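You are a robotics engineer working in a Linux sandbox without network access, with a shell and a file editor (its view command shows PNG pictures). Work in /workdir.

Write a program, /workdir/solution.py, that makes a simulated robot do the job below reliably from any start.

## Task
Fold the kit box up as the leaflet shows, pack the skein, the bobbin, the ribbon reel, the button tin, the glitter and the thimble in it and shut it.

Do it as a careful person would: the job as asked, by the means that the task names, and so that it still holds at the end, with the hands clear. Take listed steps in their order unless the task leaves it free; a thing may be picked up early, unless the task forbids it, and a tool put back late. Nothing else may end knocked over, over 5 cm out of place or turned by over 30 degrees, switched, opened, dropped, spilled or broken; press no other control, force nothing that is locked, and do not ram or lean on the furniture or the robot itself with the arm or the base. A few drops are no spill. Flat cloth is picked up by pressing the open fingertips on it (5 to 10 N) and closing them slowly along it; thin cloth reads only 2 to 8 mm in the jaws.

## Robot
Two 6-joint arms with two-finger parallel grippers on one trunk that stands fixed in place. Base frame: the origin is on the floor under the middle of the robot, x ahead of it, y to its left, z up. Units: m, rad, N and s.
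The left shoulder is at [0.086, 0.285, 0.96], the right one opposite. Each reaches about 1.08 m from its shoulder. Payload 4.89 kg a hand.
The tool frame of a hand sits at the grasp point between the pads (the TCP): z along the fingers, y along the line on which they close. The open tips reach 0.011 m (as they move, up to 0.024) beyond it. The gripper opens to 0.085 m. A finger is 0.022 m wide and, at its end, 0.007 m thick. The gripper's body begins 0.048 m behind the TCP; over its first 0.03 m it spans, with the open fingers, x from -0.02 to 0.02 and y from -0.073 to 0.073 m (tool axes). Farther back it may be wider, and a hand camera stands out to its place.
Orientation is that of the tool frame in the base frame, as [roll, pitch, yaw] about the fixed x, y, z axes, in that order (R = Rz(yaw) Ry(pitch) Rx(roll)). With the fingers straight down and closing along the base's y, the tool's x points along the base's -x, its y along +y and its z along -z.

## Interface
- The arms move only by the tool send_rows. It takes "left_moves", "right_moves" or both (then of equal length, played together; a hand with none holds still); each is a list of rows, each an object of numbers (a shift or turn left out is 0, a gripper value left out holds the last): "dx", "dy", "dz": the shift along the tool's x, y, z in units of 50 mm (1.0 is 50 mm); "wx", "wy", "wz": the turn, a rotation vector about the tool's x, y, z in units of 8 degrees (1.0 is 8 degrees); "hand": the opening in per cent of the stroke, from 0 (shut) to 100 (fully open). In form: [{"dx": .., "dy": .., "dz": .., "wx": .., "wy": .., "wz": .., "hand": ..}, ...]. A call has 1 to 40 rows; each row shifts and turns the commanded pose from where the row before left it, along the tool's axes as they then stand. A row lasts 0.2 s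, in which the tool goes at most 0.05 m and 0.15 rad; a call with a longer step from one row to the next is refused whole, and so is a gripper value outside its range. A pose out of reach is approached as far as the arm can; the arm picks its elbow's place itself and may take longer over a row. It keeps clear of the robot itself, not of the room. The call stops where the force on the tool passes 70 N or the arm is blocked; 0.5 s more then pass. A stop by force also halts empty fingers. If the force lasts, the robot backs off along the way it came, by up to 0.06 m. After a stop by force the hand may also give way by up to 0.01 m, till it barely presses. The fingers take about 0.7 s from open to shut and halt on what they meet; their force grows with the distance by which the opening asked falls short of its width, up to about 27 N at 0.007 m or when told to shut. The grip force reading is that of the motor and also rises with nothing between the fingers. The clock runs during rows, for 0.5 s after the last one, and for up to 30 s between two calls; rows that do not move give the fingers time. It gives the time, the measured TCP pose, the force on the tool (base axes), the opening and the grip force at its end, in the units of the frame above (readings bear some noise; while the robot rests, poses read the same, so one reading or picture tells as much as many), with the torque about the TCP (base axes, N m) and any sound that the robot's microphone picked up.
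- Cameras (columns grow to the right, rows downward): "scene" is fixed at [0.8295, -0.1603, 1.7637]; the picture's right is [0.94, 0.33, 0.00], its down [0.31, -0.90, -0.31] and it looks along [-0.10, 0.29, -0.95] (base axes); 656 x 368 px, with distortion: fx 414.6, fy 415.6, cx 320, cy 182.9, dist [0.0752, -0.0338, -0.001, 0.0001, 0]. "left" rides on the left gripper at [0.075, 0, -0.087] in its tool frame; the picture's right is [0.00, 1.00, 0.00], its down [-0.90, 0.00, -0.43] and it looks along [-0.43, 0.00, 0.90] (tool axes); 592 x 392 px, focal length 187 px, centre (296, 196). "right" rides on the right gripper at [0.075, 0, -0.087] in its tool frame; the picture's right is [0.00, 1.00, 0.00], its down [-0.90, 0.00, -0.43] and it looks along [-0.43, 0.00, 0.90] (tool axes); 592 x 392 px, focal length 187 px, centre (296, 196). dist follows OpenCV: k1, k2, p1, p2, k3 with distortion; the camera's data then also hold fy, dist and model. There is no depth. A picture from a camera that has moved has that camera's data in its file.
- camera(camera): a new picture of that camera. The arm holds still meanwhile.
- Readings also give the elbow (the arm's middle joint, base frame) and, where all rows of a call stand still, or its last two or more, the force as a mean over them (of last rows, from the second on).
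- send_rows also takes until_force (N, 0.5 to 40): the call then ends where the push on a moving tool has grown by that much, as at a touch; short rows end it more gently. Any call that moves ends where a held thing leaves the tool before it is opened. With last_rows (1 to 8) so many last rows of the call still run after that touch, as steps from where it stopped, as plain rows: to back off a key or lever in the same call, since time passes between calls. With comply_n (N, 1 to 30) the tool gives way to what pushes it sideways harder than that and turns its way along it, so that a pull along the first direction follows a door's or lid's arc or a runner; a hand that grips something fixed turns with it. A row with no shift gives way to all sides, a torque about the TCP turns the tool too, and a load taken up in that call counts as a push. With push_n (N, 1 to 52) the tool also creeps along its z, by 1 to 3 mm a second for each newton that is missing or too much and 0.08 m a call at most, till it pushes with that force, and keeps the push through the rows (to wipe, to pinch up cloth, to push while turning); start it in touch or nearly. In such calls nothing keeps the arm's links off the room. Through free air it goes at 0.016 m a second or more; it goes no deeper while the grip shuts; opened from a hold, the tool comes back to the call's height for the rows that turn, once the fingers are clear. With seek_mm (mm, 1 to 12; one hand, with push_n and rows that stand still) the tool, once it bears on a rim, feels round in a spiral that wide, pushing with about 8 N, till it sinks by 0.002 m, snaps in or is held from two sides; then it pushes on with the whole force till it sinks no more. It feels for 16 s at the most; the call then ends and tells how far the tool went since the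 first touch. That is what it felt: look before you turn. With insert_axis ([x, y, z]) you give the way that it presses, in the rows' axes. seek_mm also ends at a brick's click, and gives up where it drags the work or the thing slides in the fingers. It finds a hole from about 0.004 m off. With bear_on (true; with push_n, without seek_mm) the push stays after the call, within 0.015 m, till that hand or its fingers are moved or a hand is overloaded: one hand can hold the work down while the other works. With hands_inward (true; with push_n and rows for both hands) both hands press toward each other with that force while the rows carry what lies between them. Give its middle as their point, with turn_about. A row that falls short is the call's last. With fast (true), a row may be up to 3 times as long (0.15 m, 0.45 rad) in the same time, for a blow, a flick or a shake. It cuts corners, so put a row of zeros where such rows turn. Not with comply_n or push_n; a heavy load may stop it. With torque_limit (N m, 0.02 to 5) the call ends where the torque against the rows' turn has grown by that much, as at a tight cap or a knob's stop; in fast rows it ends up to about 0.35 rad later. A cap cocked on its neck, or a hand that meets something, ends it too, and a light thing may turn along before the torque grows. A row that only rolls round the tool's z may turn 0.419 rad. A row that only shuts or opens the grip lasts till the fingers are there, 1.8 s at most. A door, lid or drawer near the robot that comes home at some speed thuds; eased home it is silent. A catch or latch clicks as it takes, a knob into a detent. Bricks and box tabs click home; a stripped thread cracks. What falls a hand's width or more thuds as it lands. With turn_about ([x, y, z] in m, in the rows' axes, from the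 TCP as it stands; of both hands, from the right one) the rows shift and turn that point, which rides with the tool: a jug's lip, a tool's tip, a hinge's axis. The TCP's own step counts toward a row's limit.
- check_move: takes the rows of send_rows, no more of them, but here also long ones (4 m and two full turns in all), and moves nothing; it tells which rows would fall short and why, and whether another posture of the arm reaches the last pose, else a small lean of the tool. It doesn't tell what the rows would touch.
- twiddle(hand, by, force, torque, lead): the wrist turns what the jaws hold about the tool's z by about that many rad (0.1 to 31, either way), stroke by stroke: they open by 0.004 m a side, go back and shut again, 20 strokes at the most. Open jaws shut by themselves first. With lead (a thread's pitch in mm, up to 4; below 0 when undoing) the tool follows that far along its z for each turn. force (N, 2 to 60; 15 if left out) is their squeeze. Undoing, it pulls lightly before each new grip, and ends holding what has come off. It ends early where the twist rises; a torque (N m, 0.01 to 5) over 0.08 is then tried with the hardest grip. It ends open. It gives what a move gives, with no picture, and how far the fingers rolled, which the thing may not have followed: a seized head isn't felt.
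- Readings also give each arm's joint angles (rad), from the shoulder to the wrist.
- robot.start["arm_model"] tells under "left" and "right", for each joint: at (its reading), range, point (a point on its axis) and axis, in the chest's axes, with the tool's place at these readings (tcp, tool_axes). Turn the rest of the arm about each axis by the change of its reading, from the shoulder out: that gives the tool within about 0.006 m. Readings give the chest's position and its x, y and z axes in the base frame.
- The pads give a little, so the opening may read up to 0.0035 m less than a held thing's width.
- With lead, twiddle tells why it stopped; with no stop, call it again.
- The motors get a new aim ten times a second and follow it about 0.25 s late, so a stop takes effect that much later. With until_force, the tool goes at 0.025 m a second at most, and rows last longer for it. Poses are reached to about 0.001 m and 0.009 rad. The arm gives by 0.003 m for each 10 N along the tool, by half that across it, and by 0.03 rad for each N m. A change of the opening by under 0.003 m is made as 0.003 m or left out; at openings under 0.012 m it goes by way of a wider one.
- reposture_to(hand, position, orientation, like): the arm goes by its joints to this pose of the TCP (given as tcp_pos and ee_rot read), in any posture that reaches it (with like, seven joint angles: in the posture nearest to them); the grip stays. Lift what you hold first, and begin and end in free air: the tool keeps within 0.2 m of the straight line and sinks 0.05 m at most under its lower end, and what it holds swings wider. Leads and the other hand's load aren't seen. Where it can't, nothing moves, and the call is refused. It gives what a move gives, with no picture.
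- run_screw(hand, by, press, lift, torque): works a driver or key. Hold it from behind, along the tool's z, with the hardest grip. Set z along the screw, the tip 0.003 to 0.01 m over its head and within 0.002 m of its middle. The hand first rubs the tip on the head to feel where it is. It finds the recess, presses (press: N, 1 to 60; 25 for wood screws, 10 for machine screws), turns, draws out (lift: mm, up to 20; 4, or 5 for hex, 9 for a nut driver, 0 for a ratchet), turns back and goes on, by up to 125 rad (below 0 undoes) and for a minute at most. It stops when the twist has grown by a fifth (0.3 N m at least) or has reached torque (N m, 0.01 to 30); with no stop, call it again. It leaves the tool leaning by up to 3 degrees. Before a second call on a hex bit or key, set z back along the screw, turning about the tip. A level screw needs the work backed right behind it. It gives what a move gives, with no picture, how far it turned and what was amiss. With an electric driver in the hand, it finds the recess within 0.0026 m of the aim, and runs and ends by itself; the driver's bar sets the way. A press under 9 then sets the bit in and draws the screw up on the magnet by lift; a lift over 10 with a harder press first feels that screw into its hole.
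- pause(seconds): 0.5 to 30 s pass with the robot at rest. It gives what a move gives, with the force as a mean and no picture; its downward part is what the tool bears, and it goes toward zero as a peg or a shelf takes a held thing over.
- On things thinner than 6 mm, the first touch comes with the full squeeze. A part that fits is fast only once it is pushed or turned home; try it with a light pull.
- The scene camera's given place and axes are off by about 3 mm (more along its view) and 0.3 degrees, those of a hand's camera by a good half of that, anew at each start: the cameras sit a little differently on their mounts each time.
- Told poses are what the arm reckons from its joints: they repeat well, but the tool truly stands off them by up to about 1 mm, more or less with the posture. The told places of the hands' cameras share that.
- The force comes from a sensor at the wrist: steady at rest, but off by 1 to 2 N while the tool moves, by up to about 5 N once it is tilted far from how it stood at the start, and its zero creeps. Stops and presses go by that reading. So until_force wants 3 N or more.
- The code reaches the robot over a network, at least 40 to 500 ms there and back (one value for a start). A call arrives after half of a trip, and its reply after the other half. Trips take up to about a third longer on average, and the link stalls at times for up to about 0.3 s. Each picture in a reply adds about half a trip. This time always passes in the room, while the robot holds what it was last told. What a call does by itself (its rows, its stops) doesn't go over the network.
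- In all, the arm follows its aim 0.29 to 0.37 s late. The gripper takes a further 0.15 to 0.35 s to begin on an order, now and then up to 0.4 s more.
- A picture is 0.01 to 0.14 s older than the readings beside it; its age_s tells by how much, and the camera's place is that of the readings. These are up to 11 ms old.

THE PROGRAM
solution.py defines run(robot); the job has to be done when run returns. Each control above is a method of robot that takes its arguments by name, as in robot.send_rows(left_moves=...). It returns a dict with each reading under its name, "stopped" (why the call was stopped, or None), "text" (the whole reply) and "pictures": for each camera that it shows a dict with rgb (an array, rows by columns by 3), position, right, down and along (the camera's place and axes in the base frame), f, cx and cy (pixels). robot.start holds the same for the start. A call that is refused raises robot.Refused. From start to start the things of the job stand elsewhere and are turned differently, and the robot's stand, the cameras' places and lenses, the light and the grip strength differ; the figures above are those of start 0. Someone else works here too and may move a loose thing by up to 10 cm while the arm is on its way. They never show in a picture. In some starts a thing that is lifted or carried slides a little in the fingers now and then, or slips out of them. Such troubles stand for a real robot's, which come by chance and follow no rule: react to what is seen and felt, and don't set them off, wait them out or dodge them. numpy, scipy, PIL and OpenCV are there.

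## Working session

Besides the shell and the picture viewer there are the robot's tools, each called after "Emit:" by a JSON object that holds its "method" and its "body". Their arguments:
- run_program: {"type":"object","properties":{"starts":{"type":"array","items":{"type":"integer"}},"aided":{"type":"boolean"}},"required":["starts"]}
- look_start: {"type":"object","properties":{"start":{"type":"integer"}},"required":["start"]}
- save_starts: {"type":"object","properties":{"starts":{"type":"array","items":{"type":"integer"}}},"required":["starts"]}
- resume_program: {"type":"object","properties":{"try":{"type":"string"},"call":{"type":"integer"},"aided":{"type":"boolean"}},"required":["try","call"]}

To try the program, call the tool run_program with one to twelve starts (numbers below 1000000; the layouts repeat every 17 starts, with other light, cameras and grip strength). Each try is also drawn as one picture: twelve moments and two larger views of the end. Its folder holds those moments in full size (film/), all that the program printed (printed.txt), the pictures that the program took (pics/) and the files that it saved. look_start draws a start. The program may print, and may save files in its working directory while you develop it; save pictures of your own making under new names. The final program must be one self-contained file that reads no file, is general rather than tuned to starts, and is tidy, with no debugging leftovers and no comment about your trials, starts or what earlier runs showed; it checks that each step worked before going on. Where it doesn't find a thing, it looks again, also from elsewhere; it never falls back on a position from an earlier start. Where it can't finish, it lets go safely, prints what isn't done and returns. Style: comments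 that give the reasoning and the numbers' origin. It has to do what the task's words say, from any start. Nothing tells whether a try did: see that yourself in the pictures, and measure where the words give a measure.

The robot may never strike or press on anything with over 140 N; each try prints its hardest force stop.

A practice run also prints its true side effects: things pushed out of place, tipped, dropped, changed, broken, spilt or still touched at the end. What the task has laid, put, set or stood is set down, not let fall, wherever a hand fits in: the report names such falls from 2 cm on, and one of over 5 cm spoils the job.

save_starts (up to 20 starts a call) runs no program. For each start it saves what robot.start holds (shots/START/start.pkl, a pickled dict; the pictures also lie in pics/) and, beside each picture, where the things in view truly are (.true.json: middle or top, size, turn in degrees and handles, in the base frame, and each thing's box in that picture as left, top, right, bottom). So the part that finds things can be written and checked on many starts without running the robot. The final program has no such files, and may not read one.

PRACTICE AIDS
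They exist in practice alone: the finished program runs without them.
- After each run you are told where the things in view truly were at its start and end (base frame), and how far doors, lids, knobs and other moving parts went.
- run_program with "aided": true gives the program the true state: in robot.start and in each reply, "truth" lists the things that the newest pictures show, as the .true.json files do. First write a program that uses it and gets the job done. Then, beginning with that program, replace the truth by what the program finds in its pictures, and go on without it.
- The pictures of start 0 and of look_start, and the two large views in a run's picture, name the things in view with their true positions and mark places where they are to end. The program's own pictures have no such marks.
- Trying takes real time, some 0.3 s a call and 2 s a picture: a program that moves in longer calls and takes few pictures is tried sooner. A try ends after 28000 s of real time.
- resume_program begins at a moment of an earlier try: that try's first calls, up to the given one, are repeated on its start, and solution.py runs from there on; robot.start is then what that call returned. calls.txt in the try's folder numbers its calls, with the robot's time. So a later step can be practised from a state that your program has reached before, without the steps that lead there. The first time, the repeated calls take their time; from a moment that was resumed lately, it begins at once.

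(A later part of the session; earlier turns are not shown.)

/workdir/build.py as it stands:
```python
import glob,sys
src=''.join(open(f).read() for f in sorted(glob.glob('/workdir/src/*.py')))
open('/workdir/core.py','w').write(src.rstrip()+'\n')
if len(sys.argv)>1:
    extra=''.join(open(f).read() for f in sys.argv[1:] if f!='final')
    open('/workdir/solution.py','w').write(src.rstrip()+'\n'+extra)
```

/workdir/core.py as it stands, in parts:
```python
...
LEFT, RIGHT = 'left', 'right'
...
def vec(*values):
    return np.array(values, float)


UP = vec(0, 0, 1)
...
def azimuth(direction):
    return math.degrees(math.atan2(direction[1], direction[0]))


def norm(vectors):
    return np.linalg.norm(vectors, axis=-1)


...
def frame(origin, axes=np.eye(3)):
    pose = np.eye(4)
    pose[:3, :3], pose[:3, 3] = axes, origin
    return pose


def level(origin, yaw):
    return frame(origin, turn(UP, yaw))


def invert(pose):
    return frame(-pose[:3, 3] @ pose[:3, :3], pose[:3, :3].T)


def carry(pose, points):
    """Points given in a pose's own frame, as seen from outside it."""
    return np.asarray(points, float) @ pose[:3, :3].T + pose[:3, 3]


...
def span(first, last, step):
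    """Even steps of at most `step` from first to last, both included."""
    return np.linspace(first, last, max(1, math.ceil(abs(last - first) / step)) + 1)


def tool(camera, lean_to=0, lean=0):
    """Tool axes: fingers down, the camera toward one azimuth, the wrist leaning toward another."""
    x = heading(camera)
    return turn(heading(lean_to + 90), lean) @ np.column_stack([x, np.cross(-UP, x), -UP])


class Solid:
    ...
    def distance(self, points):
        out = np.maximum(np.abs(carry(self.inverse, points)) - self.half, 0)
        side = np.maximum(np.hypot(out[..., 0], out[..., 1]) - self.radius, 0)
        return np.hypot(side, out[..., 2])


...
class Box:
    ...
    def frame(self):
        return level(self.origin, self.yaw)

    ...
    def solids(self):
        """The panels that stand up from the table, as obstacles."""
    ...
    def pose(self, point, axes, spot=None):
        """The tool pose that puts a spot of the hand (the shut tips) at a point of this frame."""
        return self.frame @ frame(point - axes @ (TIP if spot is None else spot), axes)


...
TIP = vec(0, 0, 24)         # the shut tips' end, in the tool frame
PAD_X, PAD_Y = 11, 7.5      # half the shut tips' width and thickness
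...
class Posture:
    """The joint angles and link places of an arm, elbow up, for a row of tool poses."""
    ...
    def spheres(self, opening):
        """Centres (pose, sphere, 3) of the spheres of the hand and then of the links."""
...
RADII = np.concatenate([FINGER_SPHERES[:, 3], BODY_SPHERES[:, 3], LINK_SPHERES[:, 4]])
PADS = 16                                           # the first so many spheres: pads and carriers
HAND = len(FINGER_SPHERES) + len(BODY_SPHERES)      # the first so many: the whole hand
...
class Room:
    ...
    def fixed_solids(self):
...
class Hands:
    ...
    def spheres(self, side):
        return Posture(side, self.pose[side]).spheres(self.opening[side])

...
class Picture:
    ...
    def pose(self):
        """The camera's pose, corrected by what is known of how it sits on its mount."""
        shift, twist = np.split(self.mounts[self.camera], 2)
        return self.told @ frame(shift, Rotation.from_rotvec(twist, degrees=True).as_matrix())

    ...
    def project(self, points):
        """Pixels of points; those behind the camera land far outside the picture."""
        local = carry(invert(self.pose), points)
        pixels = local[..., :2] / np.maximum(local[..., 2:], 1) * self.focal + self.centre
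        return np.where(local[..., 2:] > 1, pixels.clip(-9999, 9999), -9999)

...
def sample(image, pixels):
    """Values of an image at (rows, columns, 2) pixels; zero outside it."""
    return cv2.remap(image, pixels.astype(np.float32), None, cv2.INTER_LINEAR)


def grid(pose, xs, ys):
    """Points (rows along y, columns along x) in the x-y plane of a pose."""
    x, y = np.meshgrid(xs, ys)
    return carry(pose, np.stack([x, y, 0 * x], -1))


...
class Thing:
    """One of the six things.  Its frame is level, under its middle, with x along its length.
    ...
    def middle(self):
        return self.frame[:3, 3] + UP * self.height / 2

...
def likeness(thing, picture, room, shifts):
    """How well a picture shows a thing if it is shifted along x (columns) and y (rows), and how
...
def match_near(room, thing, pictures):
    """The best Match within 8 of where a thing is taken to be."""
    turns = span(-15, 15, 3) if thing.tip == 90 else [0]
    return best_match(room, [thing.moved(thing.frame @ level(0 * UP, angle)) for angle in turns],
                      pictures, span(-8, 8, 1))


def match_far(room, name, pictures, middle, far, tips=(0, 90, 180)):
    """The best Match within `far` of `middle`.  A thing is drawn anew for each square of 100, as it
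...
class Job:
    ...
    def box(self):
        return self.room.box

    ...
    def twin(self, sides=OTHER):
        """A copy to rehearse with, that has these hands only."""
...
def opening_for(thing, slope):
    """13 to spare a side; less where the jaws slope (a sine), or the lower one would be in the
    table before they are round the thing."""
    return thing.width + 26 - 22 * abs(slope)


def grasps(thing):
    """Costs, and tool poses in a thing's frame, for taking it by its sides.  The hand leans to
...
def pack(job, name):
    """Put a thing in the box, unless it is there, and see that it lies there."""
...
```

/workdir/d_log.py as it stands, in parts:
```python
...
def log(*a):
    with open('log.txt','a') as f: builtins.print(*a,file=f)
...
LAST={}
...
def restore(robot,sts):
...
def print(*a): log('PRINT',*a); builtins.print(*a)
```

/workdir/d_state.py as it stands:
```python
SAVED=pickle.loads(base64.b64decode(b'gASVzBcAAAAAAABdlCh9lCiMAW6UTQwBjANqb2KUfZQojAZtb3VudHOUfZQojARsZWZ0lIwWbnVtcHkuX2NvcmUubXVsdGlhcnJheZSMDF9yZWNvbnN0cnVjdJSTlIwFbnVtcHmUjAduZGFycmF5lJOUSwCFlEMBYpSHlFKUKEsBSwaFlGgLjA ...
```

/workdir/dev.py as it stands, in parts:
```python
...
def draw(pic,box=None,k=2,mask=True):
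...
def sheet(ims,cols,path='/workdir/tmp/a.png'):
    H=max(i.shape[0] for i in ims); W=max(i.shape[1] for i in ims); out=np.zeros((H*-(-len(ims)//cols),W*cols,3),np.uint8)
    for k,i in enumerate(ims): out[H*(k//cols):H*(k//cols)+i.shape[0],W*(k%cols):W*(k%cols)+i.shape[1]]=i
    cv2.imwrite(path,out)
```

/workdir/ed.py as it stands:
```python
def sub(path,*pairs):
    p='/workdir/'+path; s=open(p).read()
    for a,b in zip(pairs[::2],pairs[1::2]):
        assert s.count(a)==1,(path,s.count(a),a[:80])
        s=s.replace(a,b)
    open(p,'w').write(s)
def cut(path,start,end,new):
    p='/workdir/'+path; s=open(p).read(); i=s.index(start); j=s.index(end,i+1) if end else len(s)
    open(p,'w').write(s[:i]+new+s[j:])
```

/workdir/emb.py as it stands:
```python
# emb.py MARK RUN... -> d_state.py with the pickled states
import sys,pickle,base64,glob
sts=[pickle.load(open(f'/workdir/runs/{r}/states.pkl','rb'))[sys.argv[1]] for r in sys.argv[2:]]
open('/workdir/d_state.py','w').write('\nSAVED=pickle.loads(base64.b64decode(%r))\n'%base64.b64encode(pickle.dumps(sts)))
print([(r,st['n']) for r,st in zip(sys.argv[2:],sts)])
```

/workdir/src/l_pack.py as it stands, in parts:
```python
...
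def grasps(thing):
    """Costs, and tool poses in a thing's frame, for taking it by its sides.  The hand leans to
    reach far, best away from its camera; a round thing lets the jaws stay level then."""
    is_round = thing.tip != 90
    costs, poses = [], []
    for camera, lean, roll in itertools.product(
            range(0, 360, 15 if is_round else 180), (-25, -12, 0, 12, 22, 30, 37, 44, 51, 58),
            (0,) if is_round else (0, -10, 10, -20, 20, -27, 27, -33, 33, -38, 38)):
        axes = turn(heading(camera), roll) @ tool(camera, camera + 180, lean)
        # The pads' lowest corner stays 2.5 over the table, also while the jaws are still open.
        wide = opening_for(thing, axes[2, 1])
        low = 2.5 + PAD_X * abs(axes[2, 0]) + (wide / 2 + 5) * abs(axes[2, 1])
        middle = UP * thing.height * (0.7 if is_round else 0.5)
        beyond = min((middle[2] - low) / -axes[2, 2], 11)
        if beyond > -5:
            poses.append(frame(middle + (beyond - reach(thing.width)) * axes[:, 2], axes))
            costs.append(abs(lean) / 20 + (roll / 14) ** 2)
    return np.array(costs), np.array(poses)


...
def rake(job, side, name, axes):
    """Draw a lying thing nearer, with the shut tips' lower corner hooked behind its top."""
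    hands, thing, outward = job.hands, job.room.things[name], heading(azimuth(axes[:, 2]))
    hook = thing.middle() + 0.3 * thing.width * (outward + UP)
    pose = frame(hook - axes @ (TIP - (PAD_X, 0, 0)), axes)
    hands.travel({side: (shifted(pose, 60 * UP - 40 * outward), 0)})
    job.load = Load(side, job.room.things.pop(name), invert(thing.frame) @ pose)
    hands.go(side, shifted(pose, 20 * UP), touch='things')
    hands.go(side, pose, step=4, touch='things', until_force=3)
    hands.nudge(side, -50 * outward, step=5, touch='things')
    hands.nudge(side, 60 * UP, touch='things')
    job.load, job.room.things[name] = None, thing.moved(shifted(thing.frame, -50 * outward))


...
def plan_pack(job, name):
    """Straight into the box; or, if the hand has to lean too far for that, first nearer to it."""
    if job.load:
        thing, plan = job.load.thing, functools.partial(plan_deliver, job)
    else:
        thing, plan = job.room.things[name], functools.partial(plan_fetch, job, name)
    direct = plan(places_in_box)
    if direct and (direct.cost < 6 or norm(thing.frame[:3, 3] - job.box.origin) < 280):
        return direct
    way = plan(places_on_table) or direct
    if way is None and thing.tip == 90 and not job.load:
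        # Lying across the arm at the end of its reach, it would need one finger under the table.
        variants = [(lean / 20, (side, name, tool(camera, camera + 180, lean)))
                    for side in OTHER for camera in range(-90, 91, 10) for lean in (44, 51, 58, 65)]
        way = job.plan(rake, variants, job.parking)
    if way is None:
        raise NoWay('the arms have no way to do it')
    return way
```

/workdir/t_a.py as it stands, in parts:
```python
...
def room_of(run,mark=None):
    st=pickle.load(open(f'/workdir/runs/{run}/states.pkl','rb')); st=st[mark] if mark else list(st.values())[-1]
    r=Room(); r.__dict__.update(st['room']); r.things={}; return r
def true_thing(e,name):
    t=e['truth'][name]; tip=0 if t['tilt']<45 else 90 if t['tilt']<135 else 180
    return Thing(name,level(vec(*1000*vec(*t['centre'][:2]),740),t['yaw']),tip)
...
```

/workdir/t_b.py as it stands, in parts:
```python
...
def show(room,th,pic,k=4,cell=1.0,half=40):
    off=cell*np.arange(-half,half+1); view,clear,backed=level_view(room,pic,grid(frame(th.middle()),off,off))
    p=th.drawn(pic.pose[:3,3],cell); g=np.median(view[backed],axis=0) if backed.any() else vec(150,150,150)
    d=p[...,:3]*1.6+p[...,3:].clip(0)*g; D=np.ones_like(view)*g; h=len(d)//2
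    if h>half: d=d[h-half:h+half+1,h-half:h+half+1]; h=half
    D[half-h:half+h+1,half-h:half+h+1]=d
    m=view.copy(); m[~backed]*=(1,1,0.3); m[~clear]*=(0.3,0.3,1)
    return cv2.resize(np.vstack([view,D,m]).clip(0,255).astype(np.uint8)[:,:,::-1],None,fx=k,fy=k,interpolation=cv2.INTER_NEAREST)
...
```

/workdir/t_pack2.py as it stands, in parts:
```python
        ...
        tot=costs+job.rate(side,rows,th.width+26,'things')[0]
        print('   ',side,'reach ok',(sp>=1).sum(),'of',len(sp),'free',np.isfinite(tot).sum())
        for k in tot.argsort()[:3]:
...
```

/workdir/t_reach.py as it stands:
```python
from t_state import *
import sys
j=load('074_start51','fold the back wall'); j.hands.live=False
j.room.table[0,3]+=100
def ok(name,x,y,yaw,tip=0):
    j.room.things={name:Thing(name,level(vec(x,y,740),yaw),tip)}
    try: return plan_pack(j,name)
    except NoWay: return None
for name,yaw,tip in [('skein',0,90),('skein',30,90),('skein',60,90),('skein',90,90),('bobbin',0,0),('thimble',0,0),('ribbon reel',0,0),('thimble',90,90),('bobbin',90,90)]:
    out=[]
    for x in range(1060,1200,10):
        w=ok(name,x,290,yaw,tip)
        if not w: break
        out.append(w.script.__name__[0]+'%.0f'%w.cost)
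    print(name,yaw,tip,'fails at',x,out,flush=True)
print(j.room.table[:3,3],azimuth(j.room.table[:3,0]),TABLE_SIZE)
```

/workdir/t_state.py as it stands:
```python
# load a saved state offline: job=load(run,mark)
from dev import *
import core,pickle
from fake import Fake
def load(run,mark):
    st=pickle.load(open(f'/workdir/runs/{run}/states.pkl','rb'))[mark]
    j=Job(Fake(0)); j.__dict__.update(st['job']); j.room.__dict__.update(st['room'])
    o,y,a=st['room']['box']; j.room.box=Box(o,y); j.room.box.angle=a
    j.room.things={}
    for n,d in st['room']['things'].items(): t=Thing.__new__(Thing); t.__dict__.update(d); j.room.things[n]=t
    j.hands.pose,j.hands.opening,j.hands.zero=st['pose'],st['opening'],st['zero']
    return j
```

```bash
cd /workdir && cat > t_reach2.py <<'E'
from t_state import *
j=load('074_start51','fold the back wall'); j.hands.live=False; j.room.table[0,3]+=100
def why(script,args):
    t=j.twin(args[:1])
    try: script(t,*args); return 'ok %.0f %.1f'%(t.hands.least,t.hands.spare)
    except NoWay as e:
        import traceback,sys; return str(e)+' '+str([f.name+str(f.lineno) for f in traceback.extract_tb(sys.exc_info()[2])][1:3])
j.room.things={'skein':Thing('skein',level(vec(1110,290,740),90))}
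for cam in (-30,-20,-15,-10,0,10,20):
    for lean in (44,51,58): print(cam,lean,why(rake,(LEFT,'skein',tool(cam,cam+180,lean))))
for name,yaw,tip,x in [('bobbin',0,0,1120)]:
    j.room.things={}; thing=Thing(name,level(vec(x,290,740),yaw),tip)
    costs,poses=grasps(thing); rows=thing.frame @ np.stack([poses @ frame(-75 * UP), poses], axis=1)
    p=Posture(LEFT,rows); sp=p.spare.reshape(-1,2).min(1); S=p.spheres(np.repeat(opening_for(thing, poses[:, 2, 1]), 2))
    gap=j.room.gap(S,'things').reshape(-1,2).min(1)
    print(name,x,len(poses),'reach ok',(sp>1).sum(),'gap ok',(gap>0).sum(),'both',((sp>1)&(gap>0)).sum(),'gaps',gap[sp>1])
    for k in np.flatnonzero(sp>1):
        s=S[2*k+1]; print(np.argmin(s[PADS:,2]-740-RADII[PADS:])+PADS,(s[PADS:,2]-740-RADII[PADS:]).min(),HAND,len(RADII), [ (so.distance(s)-RADII).min().round() for so in j.room.fixed_solids()],min((so.distance(s)-RADII).min().round() for so in j.box.solids()))
E
python t_reach2.py
```

```text
-30 44 something is in the way ['rake2348', 'travel520']
-30 51 something is in the way ['rake2348', 'travel520']
-30 58 something is in the way ['rake2348', 'travel520']
-20 44 something is in the way ['rake2348', 'travel520']
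-20 51 something is in the way ['rake2348', 'travel520']
-20 58 something is in the way ['rake2348', 'travel520']
-15 44 something is in the way ['rake2348', 'travel520']
-15 51 something is in the way ['rake2348', 'travel520']
-15 58 something is in the way ['rake2348', 'travel520']
-10 44 out of the left arm's reach ['rake2348', 'travel520']
-10 51 out of the left arm's reach ['rake2348', 'travel520']
-10 58 out of the left arm's reach ['rake2348', 'travel520']
0 44 out of the left arm's reach ['rake2348', 'travel520']
0 51 out of the left arm's reach ['rake2348', 'travel520']
0 58 out of the left arm's reach ['rake2348', 'travel520']
10 44 out of the left arm's reach ['rake2348', 'travel520']
10 51 out of the left arm's reach ['rake2348', 'travel520']
10 58 out of the left arm's reach ['rake2348', 'travel520']
20 44 out of the left arm's reach ['rake2350', 'go507']
20 51 out of the left arm's reach ['rake2350', 'go507']
20 58 out of the left arm's reach ['rake2350', 'go507']
bobbin 1120 240 reach ok 1 gap ok 121 both 0 gaps [-45.]
28 34.491753147716054 40 62 [np.float64(85.0), np.float64(112.0), np.float64(191.0), np.float64(-45.0), np.float64(5.0)] 71.0
```

```bash
cd /workdir && cat > t_reach4.py <<'E'
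from t_state import *
j=load('074_start51','fold the back wall'); j.hands.live=False; j.room.things={}
A=[(c,t,l) for c in range(0,360,10) for t in range(120,241,10) for l in (37,44,51,58,65)]
R=np.array([tool(*a) for a in A])
for x in (1110,1120,1130,1140,1150):
    P=np.array([frame(vec(x,302,772)-r@TIP,r) for r in R]); p=Posture(LEFT,P); g=j.room.gap(p.spheres(0),'things')
    ok=(p.spare>1)&(g>0); print(x,ok.sum(),(p.spare>1).sum(),[(A[i],round(g[i])) for i in np.flatnonzero(ok)[np.argsort(-g[ok])][:8]])
E
python t_reach4.py
```

```text
1110 231 1014 [((80, 200, 51), 37), ((260, 200, 51), 37), ((270, 200, 51), 36), ((90, 200, 51), 36), ((70, 200, 51), 36), ((250, 200, 51), 36), ((260, 200, 44), 36), ((80, 200, 44), 36)]
1120 68 676 [((20, 190, 44), 24), ((30, 190, 44), 24), ((50, 190, 44), 24), ((40, 190, 44), 24), ((80, 190, 44), 24), ((90, 190, 44), 24), ((70, 190, 44), 24), ((60, 190, 44), 24)]
1130 34 472 [((20, 190, 51), 12), ((30, 190, 51), 12), ((40, 190, 51), 12), ((50, 190, 51), 12), ((60, 190, 51), 12), ((70, 190, 51), 12), ((80, 190, 51), 12), ((90, 190, 51), 12)]
1140 0 202 []
1150 0 0 []
```

```bash
cd /workdir && cat > e.py <<'E'
from ed import *
sub('src/l_pack.py',"""    pose = frame(hook - axes @ (TIP - (PAD_X, 0, 0)), axes)
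""","""    pose = frame(hook - axes @ (TIP - vec(0, PAD_Y, 0) * np.sign(axes[2, 1])), axes)
""","with the shut tips' lower corner hooked","with the shut tips' lower edge hooked",
"""        variants = [(lean / 20, (side, name, tool(camera, camera + 180, lean)))
                    for side in OTHER for camera in range(-90, 91, 10) for lean in (44, 51, 58, 65)]
""","""        variants = [(lean / 20, (side, name, tool(back + camera, back, lean)))
                    for side, back, camera, lean in itertools.product(
                        OTHER, range(110, 251, 5), (90, -90), (44, 51, 58))]
""",
"""            (0,) if is_round else (0, -10, 10, -20, 20, -27, 27, -33, 33, -38, 38)):
""","""            (0, -10, 10) if is_round else (0, -10, 10, -20, 20, -27, 27, -33, 33, -38, 38)):
        if is_round and roll and lean < 44:
            continue
""","(roll / 14) ** 2)","(roll / (6 if is_round else 14)) ** 2)",
"""    reach far, best away from its camera; a round thing lets the jaws stay level then.\"\"\"""",
"""    reach far, best away from its camera.  A round thing lets the jaws stay level then, but for the
    farthest places, where that would take the last joint to its stop.\"\"\"""")
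E
python e.py; python build.py; sed -i "s/ok(name,x,290,yaw,tip)/ok(name,x,300,yaw,tip)/; s/range(1060,1200,10)/range(1085,1200,5)/" t_reach.py; time python t_reach.py
```

```text
skein 0 90 fails at 1120 ['r3', 'r3', 'r3', 'r3', 'r4', 'r5', 'r7']
skein 30 90 fails at 1125 ['f5', 'f5', 'f5', 'f5', 'f8', 'f9', 'f11', 'f12']
skein 60 90 fails at 1120 ['f10', 'f10', 'f10', 'f11', 'r4', 'r5', 'r7']
skein 90 90 fails at 1120 ['f12', 'f12', 'f12', 'f13', 'r4', 'r5', 'r7']
bobbin 0 0 fails at 1125 ['f5', 'f5', 'f6', 'f6', 'f6', 'f11', 'f19', 'f20']
thimble 0 0 fails at 1130 ['f3', 'f4', 'f4', 'f5', 'f5', 'f5', 'f10', 'f19', 'f20']
ribbon reel 0 0 fails at 1130 ['f8', 'f8', 'f8', 'f9', 'f9', 'f9', 'f11', 'f18', 'f19']
thimble 90 90 fails at 1120 ['f10', 'r3', 'r3', 'r3', 'r3', 'r4', 'r8']
bobbin 90 90 fails at 1120 ['f10', 'f12', 'f12', 'f13', 'f14', 'r4', 'r8']
[331.69  -4.22 739.5 ] 0.09324968637964481 [900. 700.]
real	1m21.503s
user	1m19.858s
sys	0m0.793s
```

```bash
cd /workdir && cp d_x.py d_topple.py && cat > d_x.py <<'E'
_find=find
def find(job,name):
    _find(job,name); t=job.room.things[name]; s=''
    if name in LAST: s=' err %.0f'%norm(t.frame[:2,3]-1000*vec(*LAST[name]['centre'][:2]))
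    log('    found',name,t.frame[:2,3],'tip',t.tip,'yaw %.0f'%azimuth(t.frame[:3,0]),'inbox',carry(invert(job.box.frame),t.frame[:3,3])[:2],s)
@guarded
def run(robot):
    job=restore(robot,SAVED)
    pack(job,'skein')
E
python emb.py "fold the back wall" 074_start51; python build.py d_log.py d_state.py d_x.py
```

```text
[('074_start51', 284)]
```

Emit:
{"method": "resume_program", "body": {"try": "074_start51", "call": 284, "aided": true}}

```text
start 51: the program ran to its end; ended at 905 s after 195 calls; force stops 1, the hardest at 70 N; side effects: none; picture: runs/075_start51/film.png
truly, at the start (base frame, m): kit box middle [0.626, 0.232, 0.741], turned 103.0 degrees; skein middle [1.079, 0.239, 0.756], turned -86.0 degrees; kit box inside top [0.625, 0.231, 0.743], turned 103.0 degrees; bobbin middle [0.88, 0.362, 0.753], turned 143.0 degrees; ribbon reel middle [1.035, 0.066, 0.749], turned 67.0 degrees; button tin middle [0.951, 0.15, 0.75], turned -91.0 degrees; glitter middle [0.825, 0.07, 0.752], turned -24.0 degrees; thimble middle [1.004, 0.141, 0.751], turned 42.0 degrees; kit box right back ear middle [0.491, 0.32, 0.741], turned to 0.0 degrees (shut 90.0, open 0.0); kit box right side middle [0.6, 0.346, 0.741], turned to 0.0 degrees (shut 90.0, open 0.0); leaflet middle [0.735, 0.503, 0.873], turned 2.0 degrees; kit box back wall middle [0.517, 0.206, 0.741], turned to -0.0 degrees (shut 90.0, open 0.0); kit box right lid wing middle [0.385, 0.285, 0.741], turned to 0.0 degrees (shut 90.0, open 0.0); kit box left back ear middle [0.544, 0.092, 0.741], turned to 0.0 degrees (shut 90.0, open 0.0); kit box left side middle [0.653, 0.117, 0.741], turned to 0.0 degrees (shut 90.0, open 0.0); kit box right front ear middle [0.709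, 0.371, 0.741], turned to -0.0 degrees (shut 90.0, open 0.0)
truly, at the end (base frame, m): kit box middle [0.609, 0.099, 0.741], turned 87.0 degrees; skein middle [1.114, 0.302, 0.756], turned -90.0 degrees; kit box inside top [0.607, 0.099, 0.743], turned 87.0 degrees; bobbin middle [0.88, 0.362, 0.753], turned 143.0 degrees; ribbon reel middle [1.035, 0.066, 0.749], turned 67.0 degrees; button tin middle [0.951, 0.15, 0.75], turned -91.0 degrees; glitter middle [0.825, 0.07, 0.752], turned -24.0 degrees; thimble middle [1.004, 0.141, 0.751], turned 42.0 degrees; kit box left lid wing middle [0.415, 0.023, 0.833], turned to 90.3 degrees (shut 90.0, open 0.0); kit box lid flap middle [0.349, 0.114, 0.88], turned to 70.3 degrees (shut 90.0, open 0.0); kit box lid middle [0.412, 0.11, 0.814], turned to -0.4 degrees (shut 90.0, open 0.0); kit box left back ear middle [0.523, 0.041, 0.767], turned to 91.4 degrees (shut 90.0, open 0.0); kit box right lid wing middle [0.425, 0.196, 0.833], turned to 92.2 degrees (shut 90.0, open 0.0); kit box back wall middle [0.501, 0.105, 0.756], turned to 33.6 degrees (shut 90.0, open 0.0); kit box left side middle [0.604, 0.007, 0.767], turned to 90.1 degrees (shut 90.0, open 0.0); kit box right back ear middle [0.53, 0.166, 0.767], turned to 91.5 degrees (shut 90.0, open 0.0)
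truly, parts that move: kit box right back ear turns from 90 (shut) to 0 (open) degrees: 0 at the start, -74.1 to 161.2 on the way, 91.5 at the end; kit box right side turns from 90 (shut) to 0 (open) degrees: 0 at the start, 0 to 159.6 on the way, 90.2 at the end; kit box back wall turns from 90 (shut) to 0 (open) degrees: -0 at the start, -0.1 to 33.6 on the way, 33.6 at the end; kit box right lid wing turns from 90 (shut) to 0 (open) degrees: 0 at the start, 0 to 159 on the way, 92.2 at the end; kit box left back ear turns from 90 (shut) to 0 (open) degrees: 0 at the start, -73 to 160.1 on the way, 91.4 at the end; kit box left side turns from 90 (shut) to 0 (open) degrees: 0 at the start, 0 to 159.2 on the way, 90.1 at the end; kit box right front ear turns from 90 (shut) to 0 (open) degrees: -0 at the start, -74.1 to 160.9 on the way, 89.6 at the end; kit box lid turns from 90 (shut) to 0 (open) degrees: 0 at the start, -0.4 to 4.6 on the way, -0.4 at the end
The skein gave trouble: the left jaws hold nothing
Traceback (most recent call last):
  File "solution.py", line 2839, in run
    try: f(robot)
         ~^^^^^^^
  File "solution.py", line 2883, in run
    pack(job,'skein')
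    ~~~~^^^^^^^^^^^^^
  File "solution.py", line 2691, in pack
    raise Trouble(f'the {name} could not be packed')
<run_path>.Trouble: the skein could not be packed
```

```bash
cd /workdir && cut -c1-170 runs/075_start51/log.txt | grep -v "^    off" | head -80
```

```text
    begin 9.6 fetch ['left', 'skein', '', ''] least 32 
285 t532 L[426.7 178.9  82.6] F[-2. -1. -2.] w51.1 r[-166.   -85.5  193.6] F[-3. -0.  1.] w42.0  
    TRUE skein [1079.  239.  756.] inbox [461.8 165.8  16.5] yaw -86.0 tilt 0
    TRUE bobbin [880. 362. 753.] inbox [256.4 277.7  13.5] yaw 143.0 tilt 0
    TRUE ribbon reel [1035.   66.  749.] inbox [427.4  -9.3   9.5] yaw 67.0 tilt 0
    TRUE button tin [951. 150. 750.] inbox [338.9  69.9  10.5] yaw -91.0 tilt 0
    TRUE glitter [825.  70. 752.] inbox [217.5 -16.9  12.5] yaw -24.0 tilt 0
    TRUE thimble [1004.  141.  751.] inbox [392.3  63.8  11.5] yaw 42.0 tilt 0
286   pic left true@[0.3 0.1] 0.2 tilt0 rs=90 rbe=91 lbe=92 bw=34 flap=70 rw=90 lw=92
    begin 9.6 fetch ['left', 'skein', '', ''] least 32 
287 t534 L[426.3 178.2  82.7] F[ 0.  0. -1.] w51.1  
288 t535 L[441.7 172.6  53.4] F[ 0. -0.  1.] w51.1 r[-166.1  -85.5  193.6] F[-3. -0.  1.] w42.0  
289 t537 L[461.  166.1  17.4] F[1. 0. 1.] w51.1 r[-166.2  -85.6  193.6] F[-3. -0.  0.] w42.0  
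290 t538 L[461.1 166.1  17. ] F[1. 0. 1.] w19.9 r[-166.1  -85.6  193.6] F[-3. -0.  1.] w42.0  
291 t540 L[461.1 166.1  17. ] F[ 1. -0.  1.] w17.3 r[-166.1  -85.6  193.6] F[-3. -0.  1.] w42.0  
292 t541 L[461.1 166.1  17. ] F[1. 0. 1.] w13.1 r[-166.1  -85.5  193.6] F[-3.  0.  0.] w42.0  
PRINT The skein gave trouble: the left jaws hold nothing
293 t543 r[-166.1  -85.5  193.6] F[-3. -0.  1.] w42.0  
294 t544 L[461.1 166.1  17. ] F[ 1. -1.  1.] w43.1 r[-166.1  -85.6  193.6] F[-3.  0.  0.] w42.0  
295 t546 L[461.5 165.9  73.8] F[ 1. -0.  1.] w43.1 r[-166.   -85.5  193.5] F[-3. -0.  0.] w42.0  
    begin 3.8 look_from ['left', ''] least 81 
296 t548 L[392.2 173.2 135.6] F[1. 0. 0.] w84.7 r[-166.   -85.6  193.6] F[-3. -0.  1.] w42.0  
    TRUE skein [1114.  302.  756.] inbox [493.3 230.7  16.5] yaw -90.0 tilt 0
297   pic left true@[0.3 0.1] 0.2 tilt0 rs=90 rbe=91 lbe=92 bw=34 flap=70 rw=90 lw=92
    begin 4.1 look_from ['left', ''] least 42 
298 t555 L[430.3 232.3 128.5] F[-1. -0.  1.] w84.7 r[-166.1  -85.6  193.6] F[-3. -0.  1.] w42.0  
299   pic left true@[0.3 0.1] 0.2 tilt0 rs=90 rbe=91 lbe=92 bw=34 flap=70 rw=90 lw=92
    begin 3.9 look_from ['left', ''] least 40 
300 t558 L[430.1 235.6 128. ] F[-0. -0. -1.] w84.7 r[-166.1  -85.5  193.6] F[-3.  0.  1.] w42.0  
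301   pic left true@[0.3 0.1] 0.2 tilt0 rs=90 rbe=91 lbe=92 bw=34 flap=70 rw=90 lw=92
    found skein [1085.9  300.6] tip 90 yaw 9 inbox [465.3 227.7]  err 28
    begin 2.4 rake ['left', 'skein', ''] least 34 
302 t562 L[442.7 219.8  91.7] F[-0. -0. -1.] w0.0 r[-166.1  -85.6  193.6] F[-3.  0.  0.] w42.0  
303   pic left true@[0.3 0.1] 0.2 tilt0 rs=90 rbe=91 lbe=92 bw=34 flap=70 rw=90 lw=92
    begin 3.8 look_from ['left', ''] least 45 
304 t564 L[396.2 230.9 135.1] F[1. 0. 0.] w85.0 r[-166.2  -85.2  193.6] F[-3. -0.  0.] w42.0  
305   pic left true@[0.3 0.1] 0.2 tilt0 rs=90 rbe=91 lbe=92 bw=34 flap=70 rw=90 lw=92
    begin 4.0 look_from ['left', ''] least 42 
306 t571 L[429.6 233.1 128.9] F[-0. -0.  1.] w85.0 r[-166.2  -85.2  193.6] F[-3.  0.  1.] w42.0  
307   pic left true@[0.3 0.1] 0.2 tilt0 rs=90 rbe=91 lbe=92 bw=34 flap=70 rw=90 lw=92
    begin 3.9 look_from ['left', ''] least 40 
308 t574 L[430.4 235.2 128.6] F[ 1. -0. -1.] w85.0 r[-166.2  -85.1  193.6] F[-3.  1.  1.] w42.0  
309   pic left true@[0.3 0.1] 0.2 tilt0 rs=90 rbe=91 lbe=92 bw=34 flap=70 rw=90 lw=92
    found skein [1085.5  301.8] tip 90 yaw 6 inbox [464.9 228.8]  err 29
    begin 2.4 rake ['left', 'skein', ''] least 34 
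310 t578 L[442.5 219.2  91.7] F[-1. -0.  0.] w0.0 r[-166.2  -85.2  193.6] F[-3.  0.  1.] w42.0  
311 t580 L[441.7 220.2  91.5] F[-0.  0. -1.] w0.0 r[-166.2  -85.2  193.6] F[-3.  0.  1.] w42.0  
312 t581 L[480.  233.   51.7] F[ 1. -0.  0.] w0.0 r[-166.3  -85.2  193.7] F[-3.  0.  1.] w42.0  
313 t582 L[479.7 232.9  31.2] F[ 0. -1.  1.] w0.0 r[-166.2  -85.2  193.6] F[-3.  1.  1.] w42.0  
314 t585 L[432.6 216.8  31. ] F[1. 0. 0.] w0.0  
315 t586 L[432.8 217.1  91.1] F[ 1. -1.  1.] w0.0 r[-166.1  -85.1  193.6] F[-3.  0.  1.] w42.0  
    begin 2.0 look_from ['left', ''] least 85 
316 t588 L[380.7 214.3 149.5] F[1. 1. 1.] w85.0 r[-166.2  -85.1  193.6] F[-3.  1.  1.] w42.0  
317   pic left true@[0.3 0.1] 0.2 tilt0 rs=90 rbe=91 lbe=92 bw=34 flap=70 rw=90 lw=92
    begin 4.1 look_from ['left', ''] least 42 
318 t595 L[429.7 232.1 128.4] F[-0. -1.  0.] w85.0 r[-166.2  -85.2  193.6] F[-3.  0.  1.] w42.0  
319   pic left true@[0.3 0.1] 0.2 tilt0 rs=90 rbe=91 lbe=92 bw=34 flap=70 rw=90 lw=92
    begin 3.9 look_from ['left', ''] least 39 
320 t597 L[429.7 235.8 127.9] F[ 1. -1. -0.] w85.0 r[-166.2  -85.2  193.6] F[-3.  1.  1.] w42.0  
321   pic left true@[0.3 0.1] 0.2 tilt0 rs=90 rbe=91 lbe=92 bw=34 flap=70 rw=90 lw=92
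    found skein [1085.8  301.4] tip 90 yaw 6 inbox [465.2 228.5]  err 28
    begin 2.4 rake ['left', 'skein', ''] least 33 
322 t602 L[441.5 220.3  91.7] F[-1.  1. -0.] w0.0 r[-166.2  -85.2  193.6] F[-3.  1.  1.] w42.0  
323   pic left true@[0.3 0.1] 0.2 tilt0 rs=90 rbe=91 lbe=92 bw=34 flap=70 rw=90 lw=92
    begin 3.8 look_from ['left', ''] least 45 
324 t604 L[395.2 231.3 136.2] F[-0.  0.  0.] w84.7 r[-166.4  -85.   193.6] F[-3.  0.  1.] w42.0  
325   pic left true@[0.3 0.1] 0.2 tilt0 rs=90 rbe=91 lbe=92 bw=34 flap=70 rw=90 lw=92
    begin 4.0 look_from ['left', ''] least 42 
326 t610 L[429.4 232.8 129. ] F[ 0. -0. -0.] w84.7 r[-166.1  -85.2  193.6] F[-3.  0.  1.] w42.0  
327   pic left true@[0.3 0.1] 0.2 tilt0 rs=90 rbe=91 lbe=92 bw=34 flap=70 rw=90 lw=92
    begin 3.9 look_from ['left', ''] least 39 
328 t613 L[429.  235.3 128.7] F[0. 0. 1.] w84.7 r[-166.2  -85.2  193.6] F[-3.  1.  1.] w42.0  
329   pic left true@[0.3 0.1] 0.2 tilt0 rs=90 rbe=91 lbe=92 bw=34 flap=70 rw=90 lw=92
    found skein [1085.4  301.4] tip 90 yaw 9 inbox [464.8 228.5]  err 29
    begin 2.4 rake ['left', 'skein', ''] least 33 
330 t618 L[441.9 219.4  91.9] F[-1. -0. -1.] w0.0 r[-166.2  -85.2  193.6] F[-3.  1.  1.] w42.0  
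331 t619 L[441.8 219.5  91.8] F[ 0. -0.  0.] w0.0 r[-166.2  -85.2  193.6] F[-3.  0.  1.] w42.0  
332 t620 L[479.5 231.7  52.5] F[0. 0. 0.] w0.0 r[-166.4  -85.3  193.7] F[-3.  0.  0.] w42.0  
333 t621 L[479.2 232.   32.5] F[ 1. -0. -0.] w0.0 r[-166.2  -85.2  193.6] F[-3.  0.  1.] w42.0  
334 t624 L[432.  216.7  32.2] F[0. 1. 1.] w0.0  
```

```bash
cd /workdir && cat > t_c.py <<'E'
from t_b import *
E=recs.load('075_start51'); room=room_of('074_start51'); ims=[]
print([e['n'] for e in E][:8])
for e in [e for e in E if e['n']>=297][:4]:
    room.box=e['box']; th=true_thing(e,'skein'); m=match_near(room,th,[e['pic']])
    f=match_far(room,'skein',[e['pic']],th.middle(),50)
    w=match_near(room,Thing('skein',level(vec(1086,301,740),9)),[e['pic']])
    print(e['n'],'%.2f/%.2f'%m[1:],m.thing.frame[:2,3]-th.frame[:2,3],'far %.2f/%.2f'%f[1:],f.thing.frame[:2,3],azimuth(f.thing.frame[:3,0]),'wrong %.2f/%.2f'%w[1:]); ims+=[draw(e['pic'],k=1),show(room,th,e['pic'],1,1,60)]
sheet(ims,4)
E
python t_c.py
```

```text
[286, 297, 299, 301, 303, 305, 307, 309]
297 0.71/1.00 [-1.  1.] far 0.72/1.00 [1112.75  303.  ] 91.0 wrong 0.31/1.00
299 0.57/1.00 [-1.  1.] far 0.58/1.00 [1112.88  303.  ] 89.0 wrong 0.37/1.00
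301 0.65/1.00 [0. 0.] far 0.57/1.00 [1083.75  299.88] 13.999999999999998 wrong 0.57/1.00
303 0.72/1.00 [-1.  1.] far 0.73/1.00 [1112.75  303.  ] 91.0 wrong 0.22/1.00
```

View /workdir/tmp/a.png

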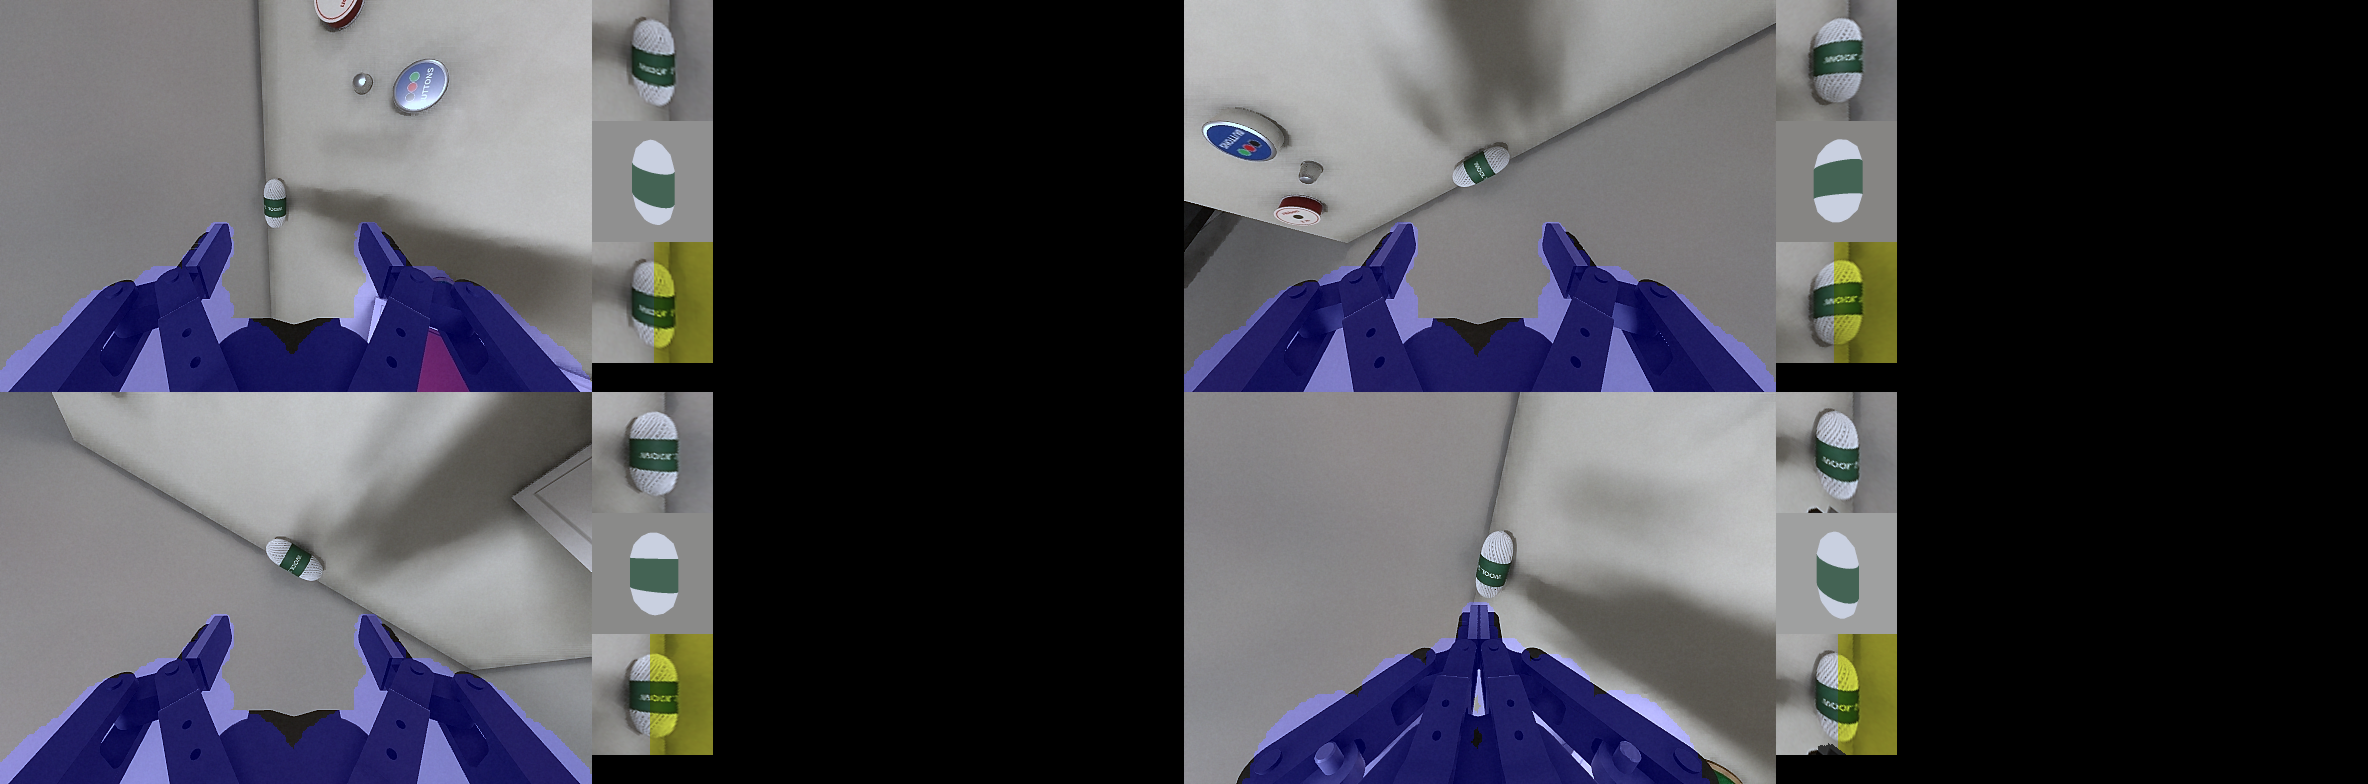

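```bash
cd /workdir && cat > t_c.py <<'E'
from t_b import *
E=recs.load('075_start51'); room=room_of('074_start51'); ims=[]
e=[e for e in E if e['n']==301][0]; room.box=e['box']
w=match_near(room,Thing('skein',level(vec(1086,301,740),9)),[e['pic']]); print(w,w.thing.frame[:2,3])
far=copy.copy(room); far.inside=lambda p: 100+0*p[...,0]
print(likeness(w.thing,e['pic'],far,span(-1,1,1))[0],likeness(w.thing,e['pic'],room,span(-1,1,1))[0])
sheet([show(room,w.thing,e['pic'],3,1,60)],1)
E
python t_c.py
```

```text
Match(thing=<core.Thing object at 0x7fab647668f0>, likeness=np.float64(0.5671048760414124), views=np.float64(1.0)) [1083.  299.]
[[0.34 0.33 0.33]
 [0.35 0.35 0.34]
 [0.35 0.35 0.34]] [[0.55 0.55 0.55]
 [0.56 0.56 0.56]
 [0.56 0.56 0.56]]
```

View /workdir/tmp/a.png

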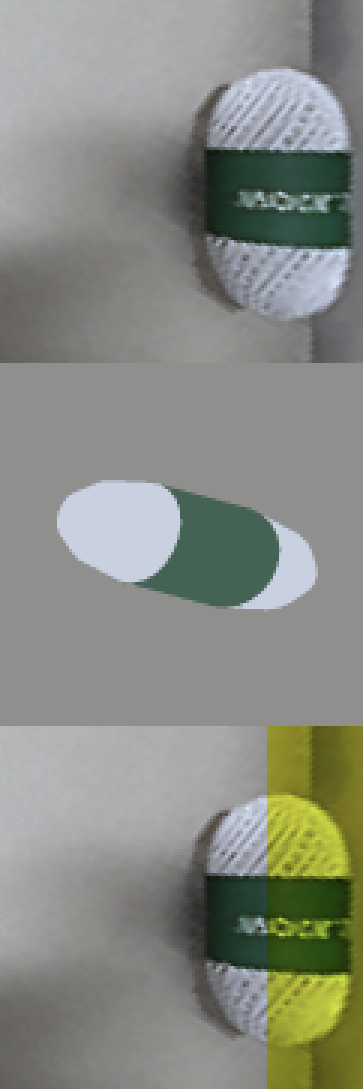

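```bash
cd /workdir && cat > t_c.py <<'E'
from t_b import *
for run in ('074_start51','074_start53','074_start56','074_start59','074_start61'):
    E=recs.load(run); room=room_of(run); out=[]
    for name,(o,u,v) in dict(far=((900,0),(1,0),(0,1)),right=((0,0),(0,-1),(1,0)),near=((0,0),(-1,0),(0,1)),left=((0,700),(0,1),(1,0))).items():
        ds=np.arange(-30,31.); ss=np.arange(50,650,10.)
        P=carry(room.table,np.insert(vec(*o)+ds[:,None,None]*vec(*u)+ss[None,:,None]*vec(*v),2,0,axis=2))
        res=[]
        for e in E[:40]:
            p=e['pic']; px=p.project(P); ok=(sample(p.clear,px).min(0)>0.9)&(norm(P[30]-p.pose[:3,3])<450)
            if ok.sum()<8: continue
            prof=np.median(sample(p.rgb,px).max(-1)[:,ok],axis=1); res.append(ds[np.argmin(np.diff(prof))]+0.5)
        out.append(f'{name} {np.median(res) if res else None} ({len(res)})')
    print(run,room.table[:2,3],out)
E
python t_c.py
```

```text
074_start51 [231.69  -4.22] ['far 12.5 (2)', 'right 0.0 (26)', 'near 1.0 (8)', 'left None (0)']
074_start53 [181.04 144.45] ['far 12.5 (2)', 'right -0.5 (31)', 'near 0.5 (2)', 'left None (0)']
074_start56 [229.72 -24.32] ['far 13.0 (2)', 'right -0.5 (23)', 'near 2.5 (9)', 'left None (0)']
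074_start59 [230.37  94.38] ['far 12.0 (2)', 'right 0.5 (22)', 'near 0.5 (5)', 'left None (0)']
074_start61 [230.45 -24.38] ['far 12.5 (3)', 'right -0.5 (23)', 'near 0.5 (3)', 'left -15.5 (2)']
```

```bash
cd /workdir && grep -n "TABLE_SIZE" src/*.py | cut -c1-150; cat > t_c.py <<'E'
from t_b import *
ims=[]
for run,ns in (('075_start51',(297,299)),('074_start62',(25,27,29))):
    E=recs.load(run); room=room_of('074_start51')
    if '62' in run: room.table=level(vec(183.55,192.92,739.7),0.14)
    for e in E:
        if e['n'] not in ns: continue
        P=grid(room.table,np.arange(840,960,.5),np.arange(200,400,.5) if '51' in run else np.arange(-50,150,.5)); v=sample(e['pic'].rgb,e['pic'].project(P)).clip(0,255).astype(np.uint8)[:,:,::-1].copy()
        v[::8,120]=(0,0,255); v[::8,160]=(255,0,0); ims.append(v); print(e['pic'].pose[:3,3]-room.table[:3,3])
sheet(ims,5)
E
python t_c.py
```

```text
src/d_hands.py:5:TABLE_SIZE = vec(900, 700)
src/d_hands.py:27:        return np.minimum(flat, TABLE_SIZE - flat).min(-1)
src/d_hands.py:33:            length, width = TABLE_SIZE
src/i_look.py:134:    middle = carry(room.table, (*TABLE_SIZE / 2, 0))
[719.93 188.78 237.37]
[707.91 354.82 190.51]
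[800.17 133.19 300.49]
[559.81 332.89 300.19]
[801.47 322.18 300.68]
```

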